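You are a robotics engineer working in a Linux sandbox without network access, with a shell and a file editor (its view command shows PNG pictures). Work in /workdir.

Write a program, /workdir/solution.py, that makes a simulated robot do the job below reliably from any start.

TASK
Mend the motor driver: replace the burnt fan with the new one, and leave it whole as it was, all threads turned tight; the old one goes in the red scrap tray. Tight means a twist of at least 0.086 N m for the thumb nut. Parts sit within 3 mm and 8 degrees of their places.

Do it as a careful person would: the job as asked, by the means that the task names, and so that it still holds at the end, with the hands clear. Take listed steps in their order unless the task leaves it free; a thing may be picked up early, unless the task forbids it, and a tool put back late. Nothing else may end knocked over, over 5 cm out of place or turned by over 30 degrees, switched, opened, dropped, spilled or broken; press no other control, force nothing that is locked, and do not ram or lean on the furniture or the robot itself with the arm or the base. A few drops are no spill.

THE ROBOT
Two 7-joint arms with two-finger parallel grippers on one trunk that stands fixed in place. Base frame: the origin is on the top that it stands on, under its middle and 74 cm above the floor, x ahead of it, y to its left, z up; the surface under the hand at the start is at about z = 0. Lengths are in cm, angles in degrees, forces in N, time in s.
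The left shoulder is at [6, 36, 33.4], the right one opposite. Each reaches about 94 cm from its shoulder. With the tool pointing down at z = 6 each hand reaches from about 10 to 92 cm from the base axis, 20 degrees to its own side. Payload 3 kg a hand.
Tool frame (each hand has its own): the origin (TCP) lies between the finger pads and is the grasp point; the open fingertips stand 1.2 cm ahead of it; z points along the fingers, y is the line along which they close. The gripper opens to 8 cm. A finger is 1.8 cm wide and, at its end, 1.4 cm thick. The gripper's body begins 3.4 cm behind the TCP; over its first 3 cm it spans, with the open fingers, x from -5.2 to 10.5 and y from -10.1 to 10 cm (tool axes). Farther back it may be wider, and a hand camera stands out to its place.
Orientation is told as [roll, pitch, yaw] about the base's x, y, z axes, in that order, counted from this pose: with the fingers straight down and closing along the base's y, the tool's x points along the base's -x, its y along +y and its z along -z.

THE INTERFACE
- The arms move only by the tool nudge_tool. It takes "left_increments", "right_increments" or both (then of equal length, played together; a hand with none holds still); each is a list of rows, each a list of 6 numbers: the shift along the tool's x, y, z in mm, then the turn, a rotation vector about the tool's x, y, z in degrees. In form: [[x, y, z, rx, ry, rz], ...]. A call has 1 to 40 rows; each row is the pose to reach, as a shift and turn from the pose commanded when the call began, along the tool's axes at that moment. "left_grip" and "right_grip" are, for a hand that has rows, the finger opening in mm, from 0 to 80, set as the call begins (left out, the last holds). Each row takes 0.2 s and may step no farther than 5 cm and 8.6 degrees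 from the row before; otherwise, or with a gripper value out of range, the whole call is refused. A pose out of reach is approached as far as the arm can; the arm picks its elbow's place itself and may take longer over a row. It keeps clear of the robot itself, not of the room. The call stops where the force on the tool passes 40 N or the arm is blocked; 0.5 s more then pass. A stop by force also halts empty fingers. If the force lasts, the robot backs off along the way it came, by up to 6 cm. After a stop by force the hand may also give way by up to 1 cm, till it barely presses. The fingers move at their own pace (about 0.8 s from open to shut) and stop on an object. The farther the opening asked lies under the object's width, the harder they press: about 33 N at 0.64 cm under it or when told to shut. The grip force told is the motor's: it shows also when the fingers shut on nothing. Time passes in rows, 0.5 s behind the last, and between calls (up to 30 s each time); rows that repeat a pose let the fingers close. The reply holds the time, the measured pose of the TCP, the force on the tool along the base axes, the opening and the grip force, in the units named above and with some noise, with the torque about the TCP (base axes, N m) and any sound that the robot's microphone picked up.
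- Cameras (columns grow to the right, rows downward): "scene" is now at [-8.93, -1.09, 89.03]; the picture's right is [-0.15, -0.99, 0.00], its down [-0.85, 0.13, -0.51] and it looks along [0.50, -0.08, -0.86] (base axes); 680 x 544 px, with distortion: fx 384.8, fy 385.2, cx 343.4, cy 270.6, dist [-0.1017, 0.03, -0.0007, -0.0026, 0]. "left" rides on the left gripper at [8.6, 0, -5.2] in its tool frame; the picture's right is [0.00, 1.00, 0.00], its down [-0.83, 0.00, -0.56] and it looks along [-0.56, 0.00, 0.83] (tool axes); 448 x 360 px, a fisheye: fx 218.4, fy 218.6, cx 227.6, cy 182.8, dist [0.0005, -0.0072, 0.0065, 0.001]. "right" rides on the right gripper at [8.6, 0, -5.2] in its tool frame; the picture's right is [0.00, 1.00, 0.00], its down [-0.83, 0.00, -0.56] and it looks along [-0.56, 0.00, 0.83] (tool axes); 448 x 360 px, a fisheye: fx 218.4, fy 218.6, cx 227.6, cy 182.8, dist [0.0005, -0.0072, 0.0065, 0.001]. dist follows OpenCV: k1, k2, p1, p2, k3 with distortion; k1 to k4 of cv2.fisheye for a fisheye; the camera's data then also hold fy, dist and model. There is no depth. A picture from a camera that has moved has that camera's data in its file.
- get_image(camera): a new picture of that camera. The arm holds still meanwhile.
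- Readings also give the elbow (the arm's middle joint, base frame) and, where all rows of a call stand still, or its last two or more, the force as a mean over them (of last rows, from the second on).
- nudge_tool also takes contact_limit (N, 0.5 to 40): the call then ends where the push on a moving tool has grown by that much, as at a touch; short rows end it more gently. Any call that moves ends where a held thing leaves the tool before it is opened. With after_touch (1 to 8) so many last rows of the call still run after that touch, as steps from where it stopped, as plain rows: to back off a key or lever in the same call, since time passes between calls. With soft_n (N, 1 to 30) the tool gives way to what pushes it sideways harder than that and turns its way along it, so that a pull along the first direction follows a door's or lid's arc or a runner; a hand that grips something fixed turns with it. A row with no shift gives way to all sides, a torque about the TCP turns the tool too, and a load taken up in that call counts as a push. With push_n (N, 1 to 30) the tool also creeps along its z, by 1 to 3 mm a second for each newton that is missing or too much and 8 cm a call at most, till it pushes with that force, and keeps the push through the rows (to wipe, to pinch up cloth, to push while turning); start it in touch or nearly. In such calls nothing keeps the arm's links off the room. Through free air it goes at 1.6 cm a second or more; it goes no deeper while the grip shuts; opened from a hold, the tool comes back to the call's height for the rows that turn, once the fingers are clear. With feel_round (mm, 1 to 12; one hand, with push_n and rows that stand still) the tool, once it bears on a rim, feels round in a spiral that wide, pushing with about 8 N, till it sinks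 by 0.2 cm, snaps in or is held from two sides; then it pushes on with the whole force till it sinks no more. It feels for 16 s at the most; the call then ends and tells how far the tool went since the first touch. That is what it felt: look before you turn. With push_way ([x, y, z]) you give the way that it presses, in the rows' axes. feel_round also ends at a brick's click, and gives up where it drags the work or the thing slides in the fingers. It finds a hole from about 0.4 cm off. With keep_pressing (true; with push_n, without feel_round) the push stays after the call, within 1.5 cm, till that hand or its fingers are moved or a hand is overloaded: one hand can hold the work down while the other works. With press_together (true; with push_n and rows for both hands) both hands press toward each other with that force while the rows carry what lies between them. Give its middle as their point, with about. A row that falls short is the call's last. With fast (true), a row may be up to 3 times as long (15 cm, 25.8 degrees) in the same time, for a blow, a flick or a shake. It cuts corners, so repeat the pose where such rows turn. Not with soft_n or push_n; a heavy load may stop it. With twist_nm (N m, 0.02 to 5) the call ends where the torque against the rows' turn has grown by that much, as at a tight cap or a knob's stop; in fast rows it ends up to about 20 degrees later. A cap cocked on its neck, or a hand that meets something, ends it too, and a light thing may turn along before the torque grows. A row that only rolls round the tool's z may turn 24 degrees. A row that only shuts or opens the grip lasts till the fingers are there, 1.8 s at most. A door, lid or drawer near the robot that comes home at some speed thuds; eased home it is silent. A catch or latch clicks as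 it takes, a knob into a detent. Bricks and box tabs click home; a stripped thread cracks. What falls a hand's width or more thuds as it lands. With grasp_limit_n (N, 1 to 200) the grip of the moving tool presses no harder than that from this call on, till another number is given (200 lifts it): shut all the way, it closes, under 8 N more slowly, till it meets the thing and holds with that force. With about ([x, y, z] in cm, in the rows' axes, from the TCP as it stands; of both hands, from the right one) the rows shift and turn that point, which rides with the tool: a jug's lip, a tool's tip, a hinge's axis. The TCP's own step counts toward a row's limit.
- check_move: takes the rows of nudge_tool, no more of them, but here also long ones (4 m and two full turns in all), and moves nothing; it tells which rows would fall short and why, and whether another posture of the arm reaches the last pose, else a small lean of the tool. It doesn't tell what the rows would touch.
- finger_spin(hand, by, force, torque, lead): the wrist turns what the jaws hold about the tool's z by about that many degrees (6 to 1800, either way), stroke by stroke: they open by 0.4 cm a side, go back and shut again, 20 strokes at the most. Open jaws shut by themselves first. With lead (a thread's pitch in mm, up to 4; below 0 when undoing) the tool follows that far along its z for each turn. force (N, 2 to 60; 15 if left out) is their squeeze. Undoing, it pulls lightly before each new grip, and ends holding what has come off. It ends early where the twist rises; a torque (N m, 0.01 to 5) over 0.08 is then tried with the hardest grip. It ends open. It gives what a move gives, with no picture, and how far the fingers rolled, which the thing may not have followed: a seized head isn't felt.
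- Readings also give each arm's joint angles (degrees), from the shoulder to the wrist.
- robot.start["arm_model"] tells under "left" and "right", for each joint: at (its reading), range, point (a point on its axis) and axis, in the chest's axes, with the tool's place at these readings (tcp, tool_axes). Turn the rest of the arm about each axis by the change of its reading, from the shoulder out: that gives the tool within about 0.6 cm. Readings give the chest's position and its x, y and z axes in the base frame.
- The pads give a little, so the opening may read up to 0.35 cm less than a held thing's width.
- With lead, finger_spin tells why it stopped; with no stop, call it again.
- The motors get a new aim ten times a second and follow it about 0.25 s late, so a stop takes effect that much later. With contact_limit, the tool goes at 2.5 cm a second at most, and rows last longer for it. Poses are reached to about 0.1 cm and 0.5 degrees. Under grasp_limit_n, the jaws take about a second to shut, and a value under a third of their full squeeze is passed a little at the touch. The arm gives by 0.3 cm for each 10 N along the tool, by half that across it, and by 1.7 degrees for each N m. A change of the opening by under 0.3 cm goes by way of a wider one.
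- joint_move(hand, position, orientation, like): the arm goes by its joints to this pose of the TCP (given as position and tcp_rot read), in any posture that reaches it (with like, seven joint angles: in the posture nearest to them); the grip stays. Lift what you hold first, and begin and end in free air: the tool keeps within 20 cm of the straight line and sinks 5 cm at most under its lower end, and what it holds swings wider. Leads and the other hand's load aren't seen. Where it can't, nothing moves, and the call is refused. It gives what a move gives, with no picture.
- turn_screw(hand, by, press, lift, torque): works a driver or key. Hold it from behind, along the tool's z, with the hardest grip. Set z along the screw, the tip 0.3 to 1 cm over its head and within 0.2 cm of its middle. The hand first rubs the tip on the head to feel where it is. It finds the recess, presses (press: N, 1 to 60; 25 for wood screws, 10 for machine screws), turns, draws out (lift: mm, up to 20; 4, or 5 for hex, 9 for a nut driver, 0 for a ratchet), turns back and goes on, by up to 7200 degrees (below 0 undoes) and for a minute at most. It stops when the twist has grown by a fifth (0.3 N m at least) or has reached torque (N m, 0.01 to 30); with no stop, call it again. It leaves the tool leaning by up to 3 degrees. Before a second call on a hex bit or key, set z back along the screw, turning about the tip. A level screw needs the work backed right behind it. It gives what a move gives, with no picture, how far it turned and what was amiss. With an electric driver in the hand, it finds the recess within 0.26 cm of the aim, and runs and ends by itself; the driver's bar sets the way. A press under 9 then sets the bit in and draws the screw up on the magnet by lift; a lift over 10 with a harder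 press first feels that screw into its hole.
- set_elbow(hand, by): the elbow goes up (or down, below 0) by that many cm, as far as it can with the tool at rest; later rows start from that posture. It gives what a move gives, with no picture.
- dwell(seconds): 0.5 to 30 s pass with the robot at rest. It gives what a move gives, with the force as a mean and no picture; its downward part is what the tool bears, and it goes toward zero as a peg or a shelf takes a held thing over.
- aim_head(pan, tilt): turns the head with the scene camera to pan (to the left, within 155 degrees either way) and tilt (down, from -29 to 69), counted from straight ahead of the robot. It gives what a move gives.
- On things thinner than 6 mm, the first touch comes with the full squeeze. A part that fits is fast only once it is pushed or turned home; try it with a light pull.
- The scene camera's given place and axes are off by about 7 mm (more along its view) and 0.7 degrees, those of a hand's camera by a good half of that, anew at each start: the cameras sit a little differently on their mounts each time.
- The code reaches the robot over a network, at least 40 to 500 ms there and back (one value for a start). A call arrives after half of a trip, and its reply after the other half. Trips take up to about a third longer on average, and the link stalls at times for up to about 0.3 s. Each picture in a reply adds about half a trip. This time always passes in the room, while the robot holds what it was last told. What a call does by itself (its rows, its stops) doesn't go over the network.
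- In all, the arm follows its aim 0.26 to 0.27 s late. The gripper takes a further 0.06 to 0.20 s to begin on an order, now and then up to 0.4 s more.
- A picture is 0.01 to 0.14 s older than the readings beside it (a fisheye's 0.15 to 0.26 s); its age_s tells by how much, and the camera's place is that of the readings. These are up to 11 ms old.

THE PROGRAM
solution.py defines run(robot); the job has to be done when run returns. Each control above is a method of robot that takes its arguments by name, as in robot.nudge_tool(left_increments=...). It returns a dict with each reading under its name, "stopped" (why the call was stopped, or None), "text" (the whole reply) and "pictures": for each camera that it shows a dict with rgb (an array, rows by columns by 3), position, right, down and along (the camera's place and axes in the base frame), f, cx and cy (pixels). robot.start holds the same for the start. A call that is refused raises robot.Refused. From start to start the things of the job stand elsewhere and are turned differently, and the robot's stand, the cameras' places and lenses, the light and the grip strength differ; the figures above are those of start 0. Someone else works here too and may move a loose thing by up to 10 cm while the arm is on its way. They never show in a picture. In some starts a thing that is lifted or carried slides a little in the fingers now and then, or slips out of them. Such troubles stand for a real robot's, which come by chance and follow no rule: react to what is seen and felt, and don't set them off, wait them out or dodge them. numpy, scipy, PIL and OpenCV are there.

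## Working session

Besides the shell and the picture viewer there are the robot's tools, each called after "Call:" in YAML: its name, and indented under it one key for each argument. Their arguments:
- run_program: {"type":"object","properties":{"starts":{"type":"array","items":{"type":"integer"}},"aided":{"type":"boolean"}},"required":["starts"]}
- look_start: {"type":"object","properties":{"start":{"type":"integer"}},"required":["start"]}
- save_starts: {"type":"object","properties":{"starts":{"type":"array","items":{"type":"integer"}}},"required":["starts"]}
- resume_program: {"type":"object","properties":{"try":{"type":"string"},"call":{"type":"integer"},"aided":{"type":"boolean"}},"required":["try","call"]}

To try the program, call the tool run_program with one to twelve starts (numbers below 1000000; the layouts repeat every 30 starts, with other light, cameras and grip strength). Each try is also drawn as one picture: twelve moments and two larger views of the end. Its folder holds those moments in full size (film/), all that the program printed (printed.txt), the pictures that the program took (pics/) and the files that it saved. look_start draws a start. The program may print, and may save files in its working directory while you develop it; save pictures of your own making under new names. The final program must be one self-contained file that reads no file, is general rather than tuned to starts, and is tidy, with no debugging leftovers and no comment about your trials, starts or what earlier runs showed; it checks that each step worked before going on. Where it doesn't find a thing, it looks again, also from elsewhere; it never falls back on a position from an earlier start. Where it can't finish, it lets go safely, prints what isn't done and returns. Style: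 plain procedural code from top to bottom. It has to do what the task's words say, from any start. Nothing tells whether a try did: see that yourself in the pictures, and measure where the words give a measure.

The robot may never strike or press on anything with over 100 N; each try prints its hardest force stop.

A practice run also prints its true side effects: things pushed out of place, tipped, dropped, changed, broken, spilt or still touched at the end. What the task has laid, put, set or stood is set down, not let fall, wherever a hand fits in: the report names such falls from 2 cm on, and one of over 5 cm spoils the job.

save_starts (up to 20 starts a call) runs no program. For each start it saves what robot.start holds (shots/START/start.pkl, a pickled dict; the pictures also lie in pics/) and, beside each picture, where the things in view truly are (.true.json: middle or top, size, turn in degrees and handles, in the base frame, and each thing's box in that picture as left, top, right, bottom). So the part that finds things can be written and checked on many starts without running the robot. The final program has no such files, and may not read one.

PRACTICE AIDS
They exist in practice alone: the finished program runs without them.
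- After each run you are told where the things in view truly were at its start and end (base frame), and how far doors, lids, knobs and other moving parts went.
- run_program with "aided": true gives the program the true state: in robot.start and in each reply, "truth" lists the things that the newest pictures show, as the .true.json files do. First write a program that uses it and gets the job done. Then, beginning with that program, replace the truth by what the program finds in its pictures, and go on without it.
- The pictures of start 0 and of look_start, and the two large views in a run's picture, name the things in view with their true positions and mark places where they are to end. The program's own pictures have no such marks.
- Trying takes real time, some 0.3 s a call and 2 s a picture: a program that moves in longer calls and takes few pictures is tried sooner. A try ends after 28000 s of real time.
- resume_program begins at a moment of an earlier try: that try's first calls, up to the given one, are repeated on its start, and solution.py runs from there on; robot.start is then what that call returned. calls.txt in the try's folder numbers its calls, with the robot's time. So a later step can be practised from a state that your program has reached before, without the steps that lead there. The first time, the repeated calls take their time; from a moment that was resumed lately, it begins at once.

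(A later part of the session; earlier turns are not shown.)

```bash
cd /workdir && ls && wc -l src/*.py && cat src/1_head.py && cat build.sh
```

```text
__pycache__
build.sh
dev
pics
runs
shots
solution.py
src
src_023
src_024
src_025
start0
  248 src/1_head.py
  210 src/2_vision.py
  312 src/3_room.py
  359 src/4_look.py
  496 src/5_job.py
 1625 total
"""Replace the burnt fan of the motor driver and leave the driver whole.

Lengths are in cm and angles in degrees. Poses are 4 x 4 matrices in the base frame.
A part's pose lies in the middle of its underside; a fan's plug points along its -x.
The driver's pose lies on the table, under the middle of its fan stack.
A hand's pose lies in the TCP, with z up along the wrist and the camera on its -x side.
"""
import heapq
import itertools

import cv2
import numpy as np
from numpy.linalg import inv, norm
from scipy.spatial.transform import Rotation


class Setback(Exception):
    """A step did not work out and has to be begun again."""


# ---------------------------------------------------------------- geometry

def frame(x=0.0, y=0.0, z=0.0, yaw=0.0, pitch=0.0, roll=0.0):
    pose = np.eye(4)
    pose[:3, :3] = Rotation.from_euler("ZYX", [yaw, pitch, roll], degrees=True).as_matrix()
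    pose[:3, 3] = x, y, z
    return pose


def apply(pose, points):
    return np.asarray(points, float) @ pose[:3, :3].T + pose[:3, 3]


def raised(pose, by):
    return frame(z=by) @ pose


def at_height(pose, z):
    return raised(pose, z - pose[2, 3])


def unshifted(pose):
    return frame(*-pose[:3, 3]) @ pose


def wrapped(angle):
    return (angle + 180) % 360 - 180


def yaw_of(pose):
    return np.degrees(np.arctan2(-pose[0, 1], pose[1, 1]))


def pitch_of(pose):
    return np.degrees(np.arctan2(-pose[2, 0], pose[2, 2]))


def tilt_of(pose):
    return np.degrees(np.arccos(np.clip(pose[2, 2], -1, 1)))


def apart(a, b):
    """Level distance between two poses."""
    return norm(a[:2, 3] - b[:2, 3])


def turn_between(a, b):
    return np.degrees(Rotation.from_matrix(a[:3, :3].T @ b[:3, :3]).magnitude())


def lattice(*axes):
    return np.stack(np.meshgrid(*axes, indexing="ij"), -1).reshape(-1, len(axes)).astype(float)


def steps(half, step):
    count = int(round(half / step))
    return np.arange(-count, count + 1) * step


# ---------------------------------------------------------------- the things of the job

STUDS = {"near nut": (-2, 2), "far nut": (2, -2)}
FANS = ("burnt fan", "new fan")
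SEAT = {"burnt fan": 5.0, "new fan": 5.0, "filter": 7.0, "guard": 7.9, "near nut": 8.8, "far nut": 8.8}
HEIGHT = {"burnt fan": 2.0, "new fan": 2.0, "filter": 0.9, "guard": 0.9, "near nut": 1.4, "far nut": 1.4}
WIDTH = {name: 2.0 if name in STUDS else 5.0 for name in SEAT}
TRAYS = {"scrap tray": (6.25, 7.0, 3.0), "spares tray": (6.25, 6.25, 1.4)}   # half sizes and height
TRAY_FLOOR = 0.4
LID = 3.55
STUD_TIP = 9.6
PITCH = 0.07
SNUG, TIGHT = 0.12, 0.15   # twists in N m: where the quick turning of a nut ends, and what it must then bear

readings = {}     # the robot's latest readings
places = {}       # pose of each thing that stands or lies free
leads = {}        # for a part whose place is not known, where it was last
mounted = []      # parts that sit on the driver
held = {}         # the part that is being carried: name, hand, pose in the hand, and the places refused for it
cameras = {}      # each hand camera's pose in its hand, and the correction of the scene camera's pose
calibrated = {}   # for each calibrated hand camera, its view of the lettering on the driver's lid


def seat(name):
    return places["driver"] @ frame(*STUDS.get(name, (0, 0)), SEAT[name])


def stack_top():
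    return max((SEAT[name] + HEIGHT[name] for name in mounted if name not in STUDS), default=SEAT["new fan"])


def centre_of(name, pose):
    return apply(pose, [0, 0, HEIGHT[name] / 2])


# ---------------------------------------------------------------- what they look like
# A shape is a list of edge points: place (3), outward normal (3), the colour weights by which the
# inside exceeds the outside (3), and the depth and inset of the wall below the edge (2).

LIGHT = np.array([1, 1, 1]) / 3
YELLOW = np.array([0.5, 0.5, -1])
BLUE = np.array([-1, 0, 1])
RED = np.array([1, -1, 0])


def edge_points(xy, normals, z, colour, wall=(0, 0)):
    n = len(xy)
    return np.c_[xy, np.zeros(n) + z, normals, np.zeros(n), np.tile(np.r_[colour, wall], (n, 1))]


def circle(x, y, z, radius, count, colour, wall=(0, 0)):
    angle = (np.arange(count) + 0.5) * 2 * np.pi / count
    out = np.c_[np.cos(angle), np.sin(angle)]
    return edge_points(out * radius + [x, y], out, z, colour, wall)


def rectangle(x, y, z, half_x, half_y, count, colour, wall=(0, 0)):
    along, one = np.linspace(-0.85, 0.85, count), np.ones(count)
    xy = np.r_[np.c_[one, along], np.c_[-one, along], np.c_[along, one], np.c_[along, -one]]
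    normals = np.repeat([[1, 0], [-1, 0], [0, 1], [0, -1]], count, 0)
    return edge_points(xy * [half_x, half_y] + [x, y], normals, z, colour, wall)


def corner_holes(z, colour):
    return np.vstack([circle(x, y, z, 0.23, 12, colour) for x, y in lattice([-2, 2], [-2, 2])])


def fan_shape(label):
    return np.r_[rectangle(0, 0, 2, 2.5, 2.5, 12, -LIGHT / 0.35, (2, 0)), circle(0, 0, 2, 1.03, 36, label)]


def fan_face():
    """The opening, the holes and the four struts of a fan."""
    along = np.array([-1.9, -1.7, -1.5, 1.5, 1.7, 1.9])
    struts = [edge_points(np.c_[along, 0 * along + 0.11 * side], np.tile([0, side], (6, 1)), 2, LIGHT / 0.15)
              for side in (-1, 1)]
    crossed = [strut[:, [1, 0, 2, 4, 3, 5, 6, 7, 8, 9, 10]] for strut in struts]
    return np.vstack([circle(0, 0, 2, 2.3, 28, -LIGHT / 0.15), corner_holes(2, -LIGHT / 0.15)] + struts + crossed)


def driver_shape():
    box = rectangle(-0.82, 2.515, 3.45, 4.96, 7.44, 24, BLUE / 0.2, (3.4, 0))
    box[box[:, 3] < 0, 9] = 2.0
    return box


def leaflet_shape():
    """The foot, the sides and the dark panel of the leaflet, whose pose lies in the middle of its foot."""
    across, up = np.linspace(-20, 20, 21), np.linspace(0.4, 9.5, 12)
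    foot = edge_points(np.c_[0 * across + 0.1, across], np.tile([-1, 0], (21, 1)), 0, LIGHT / 0.25)
    sides = [edge_points(np.c_[up, 0 * up + 21 * side], np.tile([0, side], (12, 1)), 0, LIGHT / 0.25)
             for side in (-1, 1)]
    shape = np.vstack([foot, rectangle(3.4, -12.2, 0, 2.2, 6.9, 6, -LIGHT / 0.6)] + sides)
    shape[:, 2] = shape[:, 0] * 26.5 / 13.6
    return shape


SHAPES = {
    "driver": driver_shape(),
    "leaflet": leaflet_shape(),
    "scrap tray": rectangle(0, 0, 2.9, 6.25, 7, 14, RED / 0.3, (2.75, 0.45)),
    "spares tray": rectangle(0, 0, 1.3, 6.22, 6.22, 14, BLUE / 0.35, (1.25, 0.5)),
    "new fan": fan_shape(LIGHT / 0.6),
    "burnt fan": fan_shape(-BLUE / 0.25),
    "filter": np.r_[circle(0, 0, 0.9, 2.13, 56, BLUE / 0.6 - LIGHT / 0.8),
                    rectangle(0, 0, 0.9, 2.49, 2.49, 10, LIGHT / 0.3)],
    "guard": rectangle(0, 0, 0.9, 2.495, 2.495, 14, YELLOW / 0.5, (0.86, 0)),
    **dict.fromkeys(STUDS, circle(0, 0, 1.4, 0.99, 40, YELLOW / 0.35, (0.9, 0))),
}
DETAILS = {   # what only a hand's camera resolves
    "filter": corner_holes(0.9, -LIGHT / 0.35),
    "guard": np.r_[corner_holes(0.9, -LIGHT / 0.3), circle(0, 0, 0.9, 2.235, 36, -LIGHT / 0.25)],
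    **dict.fromkeys(FANS, fan_face()),
    **dict.fromkeys(STUDS, circle(0, 0, 1.4, 0.207, 12, -LIGHT / 0.2)),
}


def shape_in(pic, name):
    close = pic["model"] == "fisheye" and name in DETAILS
    return np.r_[SHAPES[name], DETAILS[name]] if close else SHAPES[name]


def stack_shape():
    """Guard and nuts as they sit on the whole driver."""
    guard = np.r_[SHAPES["guard"], DETAILS["guard"]]
    guard = guard[guard[:, 0] * guard[:, 1] > 0]
    guard[:, 2] += SEAT["guard"]
    return np.vstack([guard] + [circle(x, y, 10.2, 0.207, 16, -LIGHT / 0.25) for x, y in STUDS.values()])


# A solid shows a part in any attitude. It is a list of edge points: place (3), colour weights (3), the edge's
# direction (3) and the normals of the two faces that meet there (3 each). An edge shows where just one of them does.

def creases(shape, z, face, wall=1, slope=0):
    """Edges between the upper (face 1) or lower (face -1) side and the wall; with no wall, marks on that side."""
    out, normal = shape[:, 3:6], np.tile([0, 0, face], (len(shape), 1))
    return np.c_[shape[:, :2], 0 * out[:, 0] + z, shape[:, 6:9], np.cross(normal, out), normal, wall * out + slope * normal]


def corners(radius, count, heights, colour):
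    ring = np.vstack([circle(0, 0, z, radius, count, colour) for z in heights])
    walls = [apply(frame(yaw=side * 180 / count), ring[:, 3:6]) for side in (-1, 1)]
    return np.c_[ring[:, :3], ring[:, 6:9], np.cross(*walls), walls[0], walls[1]]


def slab(rim, low, high, marks):
    return np.r_[creases(rim, high, 1), creases(rim, low, -1), creases(marks, high, 1, 0), creases(marks, 0, -1, 0)]


def square_solid(height, colour, marks):
    return np.r_[slab(rectangle(0, 0, 0, 2.5, 2.5, 5, colour), 0, height, marks),
                 corners(3.49, 4, np.arange(0.45, height, 1.1), colour)]


def nut_solid():
    brass = YELLOW / 0.3
    return np.r_[slab(circle(0, 0, 0, 1, 14, brass), 0.5, 1.4, circle(0, 0, 0, 0.2, 10, -YELLOW / 0.2)),
                 corners(1, 14, (0.65, 0.95, 1.25), brass), creases(circle(0, 0, 0, 0.5, 10, brass), 0, -1, 1, 1)]


SOLIDS = {
    "guard": square_solid(0.9, YELLOW / 0.4, circle(0, 0, 0, 2.235, 8, -YELLOW / 0.25)),
    "filter": square_solid(0.9, LIGHT / 0.25, circle(0, 0, 0, 2.13, 16, BLUE / 0.5 - LIGHT / 0.6)),
    **dict.fromkeys(FANS, square_solid(2, -LIGHT / 0.3, np.r_[circle(0, 0, 0, 1.03, 8, LIGHT / 0.08),
                                                              circle(0, 0, 0, 2.3, 8, -LIGHT / 0.1)])),
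    **dict.fromkeys(STUDS, nut_solid()),
}


#!/bin/sh
cd /workdir
cat src/[0-9]_*.py > solution.py
[ "$1" = final ] || cat dev/log.py >> solution.py
[ -n "$2" ] && cat "$2" >> solution.py
python3 -m py_compile solution.py && python3 -m pyflakes solution.py 2>/dev/null; wc -l solution.py
```

```bash
cd /workdir && cat src/2_vision.py
```

```text
# ---------------------------------------------------------------- finding shapes in pictures

def given_place(pic):
    place = np.eye(4)
    place[:3, :3] = Rotation.from_matrix(np.c_[pic["right"], pic["down"], pic["along"]]).as_matrix()
    place[:3, 3] = pic["position"]
    return place


def prepared(pic, place):
    """The picture with the camera's pose, and with its colours relative to the table's grey."""
    rgb = pic["rgb"].astype(np.float32)
    high, low = rgb.max(2), rgb.min(2)
    image = rgb / np.median(rgb[(high > 45) & (low > 0.65 * high)], axis=0)
    if pic["model"] == "fisheye":
        rows, columns = np.indices(high.shape)
        image[np.hypot(columns - pic["cx"], rows - pic["cy"]) > 0.48 * high.shape[1]] = np.nan
    return dict(pic, image=image, place=place)


def pixels(pic, points):
    """Pixel positions of points that are given in the camera's frame."""
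    x, y, z = np.moveaxis(points, -1, 0)
    k = pic["dist"]
    if pic["model"] == "fisheye":
        r = np.hypot(x, y) + 1e-9
        a = np.arctan2(r, z)
        s = a * (1 + a**2 * (k[0] + a**2 * (k[1] + a**2 * (k[2] + a**2 * k[3])))) / r
        u, v = x * s, y * s
    else:
        a, b = x / np.maximum(z, 1.0), y / np.maximum(z, 1.0)
        r = a * a + b * b
        s = 1 + r * (k[0] + r * (k[1] + r * k[4]))
        u = a * s + 2 * k[2] * a * b + k[3] * (r + 2 * a * a)
        v = b * s + 2 * k[3] * a * b + k[2] * (r + 2 * b * b)
    return np.stack([pic["f"] * u + pic["cx"], pic["fy"] * v + pic["cy"]], -1)


def colours_at(pic, uv):
    return cv2.remap(pic["image"], uv.astype(np.float32), None, cv2.INTER_LINEAR, borderValue=(np.nan,) * 3)


def colours(pic, points, pose=np.eye(4)):
    """Colours at a two-dimensional array of points that are given in the frame of pose."""
    return colours_at(pic, pixels(pic, apply(inv(pic["place"]) @ pose, points)))


def outline(shape, eye):
    """The shape's points as they are seen from eye, which is given in the shape's frame."""
    normal, depth, inset, up = shape[:, 3:6], shape[:, 9:10], shape[:, 10:], np.array([0, 0, 1])
    wall_shows = ((eye[..., None, :] - shape[:, :3]) * (normal * depth - up * inset)).sum(-1, keepdims=True) > 0
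    return shape[:, :3] - wall_shows * (up * depth + normal * inset)


def scores(pic, shape, poses, gap):
    """How well the shape's edges show at each pose, up to 1."""
    turns, spots = poses[:, :3, :3], poses[:, None, :3, 3]
    points = outline(shape, ((pic["place"][:3, 3] - spots) @ turns)[:, 0])
    inner, outer = (colours(pic, (points + side * shape[:, 3:6]) @ turns.transpose(0, 2, 1) + spots)
                    for side in (-gap, gap))
    return np.nan_to_num(((inner - outer) * shape[:, 6:9]).sum(2)).clip(-0.5, 1).mean(1)


def pixel_size(pic, point):
    return norm(point - pic["place"][:3, 3]) / pic["f"]


def score(pic, shape, pose):
    return scores(pic, shape, pose[None], 1.6 * pixel_size(pic, pose[:3, 3]))[0]


def best_pose(pic, shape, spots, turns, gap):
    """The best of all poses that join one of the spots with one of the turns."""
    sparse = shape[np.linspace(0, len(shape) - 1, 23).astype(int)]
    kept = []
    for turn, start in itertools.product(turns, range(0, len(spots), 8000)):
        poses = np.tile(turn, (len(spots[start:start + 8000]), 1, 1))
        poses[:, :3, 3] += spots[start:start + 8000]
        kept.append(poses[np.argsort(-scores(pic, sparse, poses, gap))[:40]])
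    kept = np.concatenate(kept)
    return kept[scores(pic, shape, kept, gap).argmax()]


def edges_near(pic, shape, seen, reach):
    """Edges within reach pixels of the shape's points; seen is the shape's pose in the camera's frame."""
    points = outline(shape, inv(seen)[:3, 3])
    uv = pixels(pic, apply(seen, points))
    along = pixels(pic, apply(seen, points + 0.01 * np.cross([0, 0, 1], shape[:, 3:6]))) - uv
    out = np.c_[-along[:, 1], along[:, 0]] / norm(along, axis=1)[:, None]
    out *= np.sign(((pixels(pic, apply(seen, points + 0.01 * shape[:, 3:6])) - uv) * out).sum(1))[:, None]
    offsets = steps(reach + 1, 0.5)
    profile = (colours_at(pic, uv[:, None] + out[:, None] * offsets[:, None]) * shape[:, None, 6:9]).sum(2)
    fall = np.nan_to_num(profile[:, :-3] - profile[:, 3:])
    peak = (fall * (1 - 0.3 * np.abs(offsets[:-3] + 0.75) / reach)).argmax(1).clip(1, fall.shape[1] - 2)
    before, top, after = (fall[np.arange(len(shape)), peak + i] for i in (-1, 0, 1))
    bend = np.minimum(before - 2 * top + after, -1e-6)
    good = (top > 0.2) & (np.abs(before - after) < -2 * bend)
    uv = uv + out * (offsets[peak] + 0.75 + 0.25 * (before - after) / bend)[:, None]
    return points[good], uv[good], out[good], np.minimum(top[good] / 0.7, 1)


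def solved(pics, edges, seen_at, x, spread, tolerance):
    """Robust least squares for the parameters x, which are expected to lie within spread of zero."""
    def misses(x):
        return np.concatenate([((uv - pixels(pic, apply(seen_at(x, pic), points))) * out).sum(1)
                               for pic, (points, uv, out, _) in zip(pics, edges)])

    strength = np.concatenate([found[3] for found in edges])
    prior = np.diag(1 / np.maximum(spread, 1e-4) ** 2)
    for _ in range(4):
        miss = misses(x)
        slope = np.array([(misses(x + change) - miss) / 1e-3 for change in 1e-3 * np.eye(len(x))])
        weighted = slope * strength**2 / (1 + (miss / tolerance) ** 2)
        x = x - np.linalg.solve(weighted @ slope.T + prior, weighted @ miss + prior @ x)
    return x


FLAT = (1, 1, 0, 10, 0, 0)


def fitted(pic, shape, pose, spread=FLAT, reaches=(5, 3, 2, 1.5)):
    """Refine a pose by the shape's edges; spread is the freedom in x, y, z, yaw, pitch and roll."""
    def seen_at(x, pic):
        return inv(pic["place"]) @ pose @ frame(*x)

    x = np.zeros(6)
    for reach in reaches:
        x = solved([pic], [edges_near(pic, shape, seen_at(x, pic), reach)], seen_at, x, spread, reach / 3.5)
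    return pose @ frame(*x)


def found(pic, shape, spots, yaws, step):
    """Search for an upright shape; gives its pose and its score."""
    size = pixel_size(pic, spots.mean(0))
    pose = best_pose(pic, shape, spots, [frame(yaw=yaw) for yaw in yaws], max(step, 1.6 * size))
    pose = fitted(pic, shape, pose, reaches=(float(np.clip(round(1.5 * step / size), 2, 6)), 2, 1.5))
    return pose, score(pic, shape, pose)


def around(pose, half, step):
    return lattice(steps(half, step), steps(half, step), [0]) + pose[:3, 3]


def solid_scores(pic, solid, poses, gap):
    """How well the solid's edges show at each pose, up to 1."""
    turns, spots = poses[:, :3, :3], poses[:, None, :3, 3]
    rays = (pic["place"][:3, 3] - spots) @ turns - solid[:, :3]
    side = 1.0 * ((rays * solid[:, 9:12]).sum(2) > 0) - ((rays * solid[:, 12:]).sum(2) > 0)
    out = np.cross(solid[:, 6:9], rays)
    out *= (gap * side / norm(out, axis=2))[..., None]
    inner, outer = (colours(pic, points @ turns.transpose(0, 2, 1) + spots)
                    for points in (solid[:, :3] - out, solid[:, :3] + out))
    fits = np.tanh(np.nan_to_num(((inner - outer) * solid[:, 3:6]).sum(2))).clip(-0.5)
    return fits.sum(1) / np.abs(side).sum(1)


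def with_plug(pics, name, pose):
    """The fan's pose, turned in quarter turns so that its plug points along -x."""
    plug = lattice([-3.15, -2.95], [-0.4, 0, 0.4], [1.0, 1.4])
    patches = np.array([plug, plug + [0, 1.7, 0], plug - [0, 1.7, 0]])

    def contrast(pic, option):
        ray = np.linspace(plug.mean(0), apply(inv(option), pic["place"][:3, 3]), 200)
        if distances(ray, blocks_of(name, frame())[:1]).min() < 0:
            return 0.05
        tones = np.nan_to_num(colours(pic, patches, option) @ (LIGHT if name == "new fan" else -BLUE)).mean(1)
        return tones[0] - tones[1:].max()

    return max((pose @ frame(yaw=yaw) for yaw in (0, 90, 180, 270)),
               key=lambda option: sum(contrast(pic, option) for pic in pics) + min(0, apply(option, plug)[:, 2].mean()))


def shows_boss(pics, centre):
    """Whether the upper side of a level nut is stepped, as it is when the nut lies upside down."""
    rings = np.array([circle(0, 0, 0.7, radius, 24, LIGHT)[:, :3] for radius in np.arange(0.4, 0.81, 0.05)])
    reds = [np.nan_to_num(colours(pic, rings + centre)[..., 0], nan=1) for pic in pics]
    return np.median([np.abs(red[2:] - red[:-2]).mean() / red.mean() for red in reds]) > 0.038


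def label_light(pics, pose):
    """How light the middle of a fan's top is; between a label and a bare hub if no picture shows it."""
    eyes = [apply(inv(pose @ frame(z=2)), pic["place"][:3, 3]) for pic in pics]
    hub = circle(0, 0, 2, 0.7, 16, LIGHT)[None, :, :3]
    lights = [np.median(np.nan_to_num(colours(pic, hub, pose)) @ LIGHT)
              for pic, eye in zip(pics, eyes) if eye[2] > 0.25 * norm(eye)]
    return max(lights, default=0.65)


def lid_print(pic, driver):
    """The lettering on the driver's lid, seen from straight above at 20 pixels per cm."""
    xs, ys = np.arange(-5.5, 3.9, 0.05), np.arange(3.3, 9.75, 0.05)
    red = np.nan_to_num(colours(pic, lattice(xs, ys, [LID]).reshape(len(xs), len(ys), 3), driver)[..., 0])
    return red - cv2.GaussianBlur(red, (0, 0), 10)


def aligned_by_lid(pic, driver):
    """Refine the driver's pose by laying its lettering on the reference view; None if they don't match."""
    try:
        likeness, warp = cv2.findTransformECC(calibrated["left"], lid_print(pic, driver),
                                              np.eye(2, 3, dtype=np.float32), cv2.MOTION_EUCLIDEAN)
    except cv2.error:
        return None
    if likeness < 0.75:
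        return None
    shift = frame(0.05 * warp[1, 2], 0.05 * warp[0, 2], 0, np.degrees(np.arctan2(warp[0, 1], warp[0, 0])))
    return driver @ frame(-5.5, 3.3) @ shift @ frame(5.5, -3.3)
```

```bash
cd /workdir && cat src/3_room.py
```

```text
# ---------------------------------------------------------------- room for the hands

def block(pose, low, high, rounding=0.0):
    low, high = np.array(low, float), np.array(high, float)
    return inv(pose @ frame(*(low + high) / 2)), (high - low) / 2, rounding


def blocks_of(name, pose):
    if name == "driver":
        return [block(pose, (-6.4, -5, 0), (4.2, 10, LID)), block(pose, (-3.5, -2.5, 0), (2.5, 2.5, 5))]
    if name == "leaflet":
        return [block(pose @ frame(pitch=27.2), (0, -21, 0), (0.5, 21, 29.8), 0.5),
                block(pose, (11, -21, 0), (19.5, 21, 22), 0.5)]
    if name in TRAYS:
        x, y, z = TRAYS[name]
        return ([block(pose, (side * x - 0.25 * (1 + side), -y, 0), (side * x + 0.25 * (1 - side), y, z))
                 for side in (-1, 1)] +
                [block(pose, (-x, side * y - 0.25 * (1 + side), 0), (x, side * y + 0.25 * (1 - side), z))
                 for side in (-1, 1)])
    if name in STUDS:
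        return [block(pose, (-0.3, -0.3, 0.7), (0.3, 0.3, 0.7), 0.7)]
    body = [block(pose, (-2.5, -2.5, 0), (2.5, 2.5, HEIGHT[name]))]
    return body + [block(pose, (-3.3, -0.8, 0), (-2.5, 0.8, 1.6))] * (name in FANS)


def neck():
    return block(frame(pitch=-10), (0, 0, 0), (0, 0, 90), 4.8)


def robot_body():
    """Blocks round the robot's neck and shoulders, as wide as the robot keeps off them."""
    blocks = [neck()]
    for arm in readings["arm_model"].values():
        foot = frame(*arm["point"][0])
        blocks += [block(foot, (0, 0, 0), (0, 0, 34), 8.3), block(foot, (0, 0, 0), (0, 0, 6), 9.5),
                   block(foot, (-16, -9.3, 0), (2.5, 9.3, 3))]
    return blocks


def obstacles(*left_out):
    """Blocks round the robot's body, the things on the table and the stack."""
    blocks = robot_body()
    for name, pose in places.items():
        if name not in left_out:
            blocks += blocks_of(name, pose)
    if "driver" in places:
        blocks.append(block(places["driver"], (-2.5, -2.5, 0), (2.5, 2.5, stack_top())))
        for name, (x, y) in STUDS.items():
            top, radius = (STUD_TIP, 1.0) if name in mounted else (STUD_TIP - 0.5, 0.5)
            blocks.append(block(places["driver"], (x, y, LID), (x, y, top), radius))
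    return blocks


def distances(points, blocks):
    """Each point's distance from the nearest block; negative inside one."""
    nearest = np.full(points.shape[:-1], np.inf)
    for into, half, rounding in blocks:
        beyond = np.abs(apply(into, points)) - half
        nearest = np.minimum(nearest, norm(beyond.clip(0), axis=-1) + beyond.max(-1).clip(None, 0) - rounding)
    return nearest


def hand_points(opening):
    x, side, out, z = lattice([-0.9, 0, 0.9], [-1, 1], [0, 0.33, 0.66, 1], [-1.2, -0.6, 0, 0.8, 1.7, 2.6]).T
    fingers = np.c_[x, side * (opening / 2 + out * (1.4 + 0.24 * (z + 1.2))), z]
    body = lattice(steps(3.2, 1.6), steps(10.1, 1.2625), [3.4, 6.5, 10])
    camera = np.vstack([lattice([x], [-2.2, 0, 2.2], [low, 7.5, 10])
                        for x, low in ((-10.5, 5.5), (-8.5, 4.2), (-6.5, 3.4), (-4.5, 3.4), (5.25, 4.6))])
    wrist = np.vstack([circle(0, 0, z, 5.3, 10, LIGHT)[:, :3] for z in (12, 16, 20, 24, 28)])
    return np.vstack([fingers, body, camera, wrist])


def part_points(name):
    if name in STUDS:
        return np.r_[circle(0, 0, 0, 0.5, 8, LIGHT), circle(0, 0, 0.5, 1, 8, LIGHT), circle(0, 0, 1.4, 1, 8, LIGHT)][:, :3]
    body = lattice(steps(2.5, 0.5), steps(2.5, 0.5), [0, HEIGHT[name]])
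    return np.r_[body, lattice([-3.3], [-0.8, 0.8], [0, 1.6])] if name in FANS else body


def floor_under(points):
    """Height of what lies under each point: the table, a tray's floor, the driver's lid or the stack."""
    tops = [(places[name], x, y, TRAY_FLOOR) for name, (x, y, _) in TRAYS.items() if name in places]
    tops += [(places["driver"] @ frame(-0.8, 2.5), 5, 7.5, LID), (places["driver"], 2.5, 2.5, stack_top())]
    floor = np.zeros(points.shape[:-1])
    for pose, x, y, z in tops:
        floor[(np.abs(apply(inv(pose), points))[..., :2] < [x, y]).all(-1)] = z
    return floor


def clearance(points):
    """Height of the lowest point over the floor under it; the points lie along the last axis but one."""
    return (points[..., 2] - floor_under(points)).min(-1)


# ---------------------------------------------------------------- moving the arms

HOVER = 13.0
PARKED = {"left": frame(10, 78, 48, 90), "right": frame(42, -26, 54)}


def other(hand):
    return "right" if hand == "left" else "left"


def arm_at(hand, angles):
    """For each row of joint angles: the hand's pose, and the places and the axes of the joints."""
    arm = readings["arm_model"][hand]
    turn, spot, joints, axes = np.tile(np.eye(3), (len(angles), 1, 1)), np.array(readings["chest position"]), [], []
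    for axis, point, angle in zip(arm["axis"], arm["point"], (angles - arm["at"]).T):
        joints.append(spot + turn @ point)
        axes.append(turn @ axis)
        turn = turn @ Rotation.from_rotvec(np.outer(angle, axis), degrees=True).as_matrix()
        spot = joints[-1] - turn @ point
    poses = np.tile(np.eye(4), (len(angles), 1, 1))
    poses[:, :3, :3], poses[:, :3, 3] = turn @ np.array(arm["tool_axes"]).T * [-1, 1, -1], spot + turn @ arm["tcp"]
    return poses, np.stack(joints, 1), np.stack(axes, 1)


def forearm_room(joints, axes):
    """For each posture, the room between the forearm and the leaflet, the neck or the table."""
    middles = joints[:, 5:6] + np.linspace(0, 1, 7)[:, None] * (joints[:, 3:4] - joints[:, 5:6])
    blocks = blocks_of("leaflet", places["leaflet"]) if "leaflet" in places else []
    flanks = [distances(middles + side * axes[:, 5:6], [neck()]) - 6 for side in (-3.7, 3.7)]
    return np.min([distances(middles, blocks) - 7.5, middles[..., 2] - 12, *flanks], axis=(0, 2))


def posture(hand, pose):
    """Joint angles that reach the pose with the elbow as upright as may be; None where there are none."""
    arm = readings["arm_model"][hand]
    low, high = np.array(arm["range"]).T + np.outer([1, -1], [5, 5, 5, 1.5, 5, 5, 5])
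    x, y = pose[:2, 3] - arm["point"][0][:2]
    bearing, side = np.degrees(np.arctan2(y, x)), arm["axis"][0][2]
    angles = np.array([[side * bearing - elbow / 2, 20, elbow, 130, 0, 50, side * (bearing - yaw_of(pose))]
                       for elbow in (0, -25, 25, -50, 50)])
    for _ in range(14):
        poses, joints, axes = arm_at(hand, angles)
        turns = Rotation.from_matrix(pose[:3, :3] @ poses[:, :3, :3].transpose(0, 2, 1)).as_rotvec()
        misses = np.c_[pose[:3, 3] - poses[:, :3, 3], 30 * turns]
        slopes = np.concatenate([np.cross(axes, poses[:, None, :3, 3] - joints), 30 * axes], 2)
        slopes[:, 2] = 0
        change = slopes @ np.linalg.solve(slopes.transpose(0, 2, 1) @ slopes + 0.5 * np.eye(6), misses[..., None])
        angles = wrapped(angles + np.degrees(change[..., 0]).clip(-25, 25) - (low + high) / 2) + (low + high) / 2
    good = (norm(misses, axis=1) < 0.1) & ((low < angles) & (angles < high)).all(1)
    good &= forearm_room(joints, axes) > 1.5
    return angles[good][0] if good.any() else None


def noted(reply):
    readings.update(reply)
    return reply


def hand_pose(hand):
    return frame(*readings[hand + "_position"], *readings[hand + "_tcp_rot"][::-1])


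def gap(hand):
    return readings[hand + "_finger_gap"]


def nudge(robot, hand, rows, **options):
    reply = noted(robot.nudge_tool(**{hand + "_increments": np.array(rows, float).tolist()}, **options))
    check_hold(robot)
    return reply


def set_grip(robot, hand, opening):
    nudge(robot, hand, np.zeros((2, 6)), **{hand + "_grip": 10.0 * opening})


def rows_to(hand, goal, step):
    change = inv(hand_pose(hand)) @ goal
    shift, turn = change[:3, 3] * [-1, 1, -1], Rotation.from_matrix(change[:3, :3]).as_rotvec(degrees=True) * [-1, 1, -1]
    count = int(np.clip(np.ceil(max(norm(shift) / step, norm(turn) / 6)), 1, 40))
    return np.outer(np.arange(1, count + 1) / count, np.r_[10 * shift, turn])


def can_glide(robot, hand, goal):
    return "every row is in reach" in robot.check_move(**{hand + "_increments": rows_to(hand, goal, 5).tolist()})["text"]


def glide(robot, hand, goal, step=0.5, touch=6.0):
    """Move a short way in a straight line; tells whether the hand got there without a touch."""
    if nudge(robot, hand, rows_to(hand, goal, step), contact_limit=touch)["stopped"]:
        return False
    if norm((hand_pose(hand) - goal)[:3, 3]) > 0.7:
        raise Setback(f"the {hand} arm falls short")
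    return True


def rise(robot, hand, z):
    """Lift the hand to this height; by the joints, if the straight way comes too near the robot's body."""
    goal = at_height(hand_pose(hand), z)
    if hand_pose(hand)[2, 3] < z - 0.3:
        touched = nudge(robot, hand, rows_to(hand, goal, 0.5), contact_limit=15)["stopped"]
        if not touched and hand_pose(hand)[2, 3] < z - 0.7:
            swing(robot, hand, goal, readings[hand + "_joint angles"])


def swing(robot, hand, goal, angles):
    """Go to goal by the joints; tells whether the robot took the order."""
    orientation = Rotation.from_matrix(goal[:3, :3]).as_euler("xyz", degrees=True)
    try:
        noted(robot.joint_move(hand=hand, position=goal[:3, 3].tolist(), orientation=orientation.tolist(),
                               like=[float(angle) for angle in angles]))
    except robot.Refused:
        return False
    check_hold(robot)
    if norm(hand_pose(hand)[:3, 3] - goal[:3, 3]) > 1:
        raise Setback(f"the {hand} arm was stopped on its way")
    return True


def check_hold(robot):
    """Notice a part that has left the fingers, and note where that was."""
    if held and gap(held["hand"]) < WIDTH[held["name"]] - 0.6:
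        name, hand = held["name"], held["hand"]
        leads[name] = hand_pose(hand) @ held["pose"]
        held.clear()
        set_grip(robot, hand, WIDTH[name] + 0.6)
        raise Setback(f"the {name} has slipped out of the fingers")


def sweeps_clear(hand, begin, end):
    """Whether hand, load and forearm keep off everything while the joints turn from begin to end."""
    points = hand_points(gap(hand))
    if held and held["hand"] == hand:
        points = np.r_[points, apply(held["pose"], part_points(held["name"]))]
    blocks = obstacles() + [block(hand_pose(other(hand)), (-10, -9, 0), (5, 9, 32), 3)]
    count = 3 + int(np.abs(end - begin).max() / 3)
    poses, joints, axes = arm_at(hand, np.linspace(begin, end, count))
    swept = np.array([apply(passed, points) for passed in poses])
    room = np.minimum(np.minimum(distances(swept, blocks), swept[..., 2]).min(1), forearm_room(joints, axes))
    return room[-1] > 0 and room.min() > min(1.5, room[0] - 0.2, room[-1] - 0.2)


def waypoints(hand, goal):
    """Pairs of pose and posture: the goal, poses above both ends, and poses over the middle of the table."""
    ends = (goal, hand_pose(hand))
    poses = [goal] + [at_height(end, z) for end in ends for z in (15, 19, 25, 34) if z > end[2, 3] + 1]
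    poses += [frame(x, y, z, yaw_of(end)) for x, y, z in lattice([24, 34], [-16, 0, 16], [16, 34]) for end in ends]
    for pose in poses:
        angles = posture(hand, pose)
        if angles is not None:
            yield pose, angles


def route(hand, goal, refused):
    """The quickest clear way to goal as pairs of pose and posture, without the refused legs; None if there is none."""
    begin, end = np.array(readings[hand + "_joint angles"]), posture(hand, goal)

    def is_open(a, b):
        return not any(np.allclose([a, b], leg, atol=1.5) for leg in refused) and sweeps_clear(hand, a, b)

    def effort(a, b):
        return 30 + norm(a - b)

    if end is None:
        return None
    if is_open(begin, end):
        return [(goal, end)]
    stops = [*waypoints(hand, goal), (None, begin)]
    queue, reached = [(0, 0, [-1])], set()
    while queue:
        _, spent, way = heapq.heappop(queue)
        here = stops[way[-1]][1]
        if way[-1] in reached or (len(way) > 1 and not is_open(stops[way[-2]][1], here)):
            continue
        if way[-1] == 0:
            return [stops[index] for index in way[1:]]
        reached.add(way[-1])
        for index, (_, angles) in enumerate(stops[:-1]):
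            total = spent + effort(here, angles)
            heapq.heappush(queue, (total + effort(angles, end) * (index > 0), total, way + [index]))
    return None


def travelled(robot, hand, goal):
    """Bring the hand to goal by the joints, along a way that is clear; tells whether there was one."""
    refused = []
    for _ in range(8):
        way = route(hand, goal, refused)
        if way is None:
            break
        for pose, angles in way:
            if not swing(robot, hand, pose, angles):
                refused.append([readings[hand + "_joint angles"], angles])
                break
        else:
            return True
    return False


def travel(robot, hand, goal):
    if not travelled(robot, hand, goal):
        raise Setback(f"the {hand} hand has no clear way")


def settle(robot, hand, goal):
    """Repeat a short move until the hand stands over goal to within a third of a millimetre."""
    for attempt in range(8):
        swing(robot, hand, raised(goal, 0.15 * (attempt % 2)), readings[hand + "_joint angles"])
        if apart(hand_pose(hand), goal) < 0.03 + 0.003 * attempt:
            return


def park(robot, hand):
    if norm(hand_pose(hand)[:3, 3] - PARKED[hand][:3, 3]) > 2:
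        rise(robot, hand, HOVER)
        travel(robot, hand, PARKED[hand])
```

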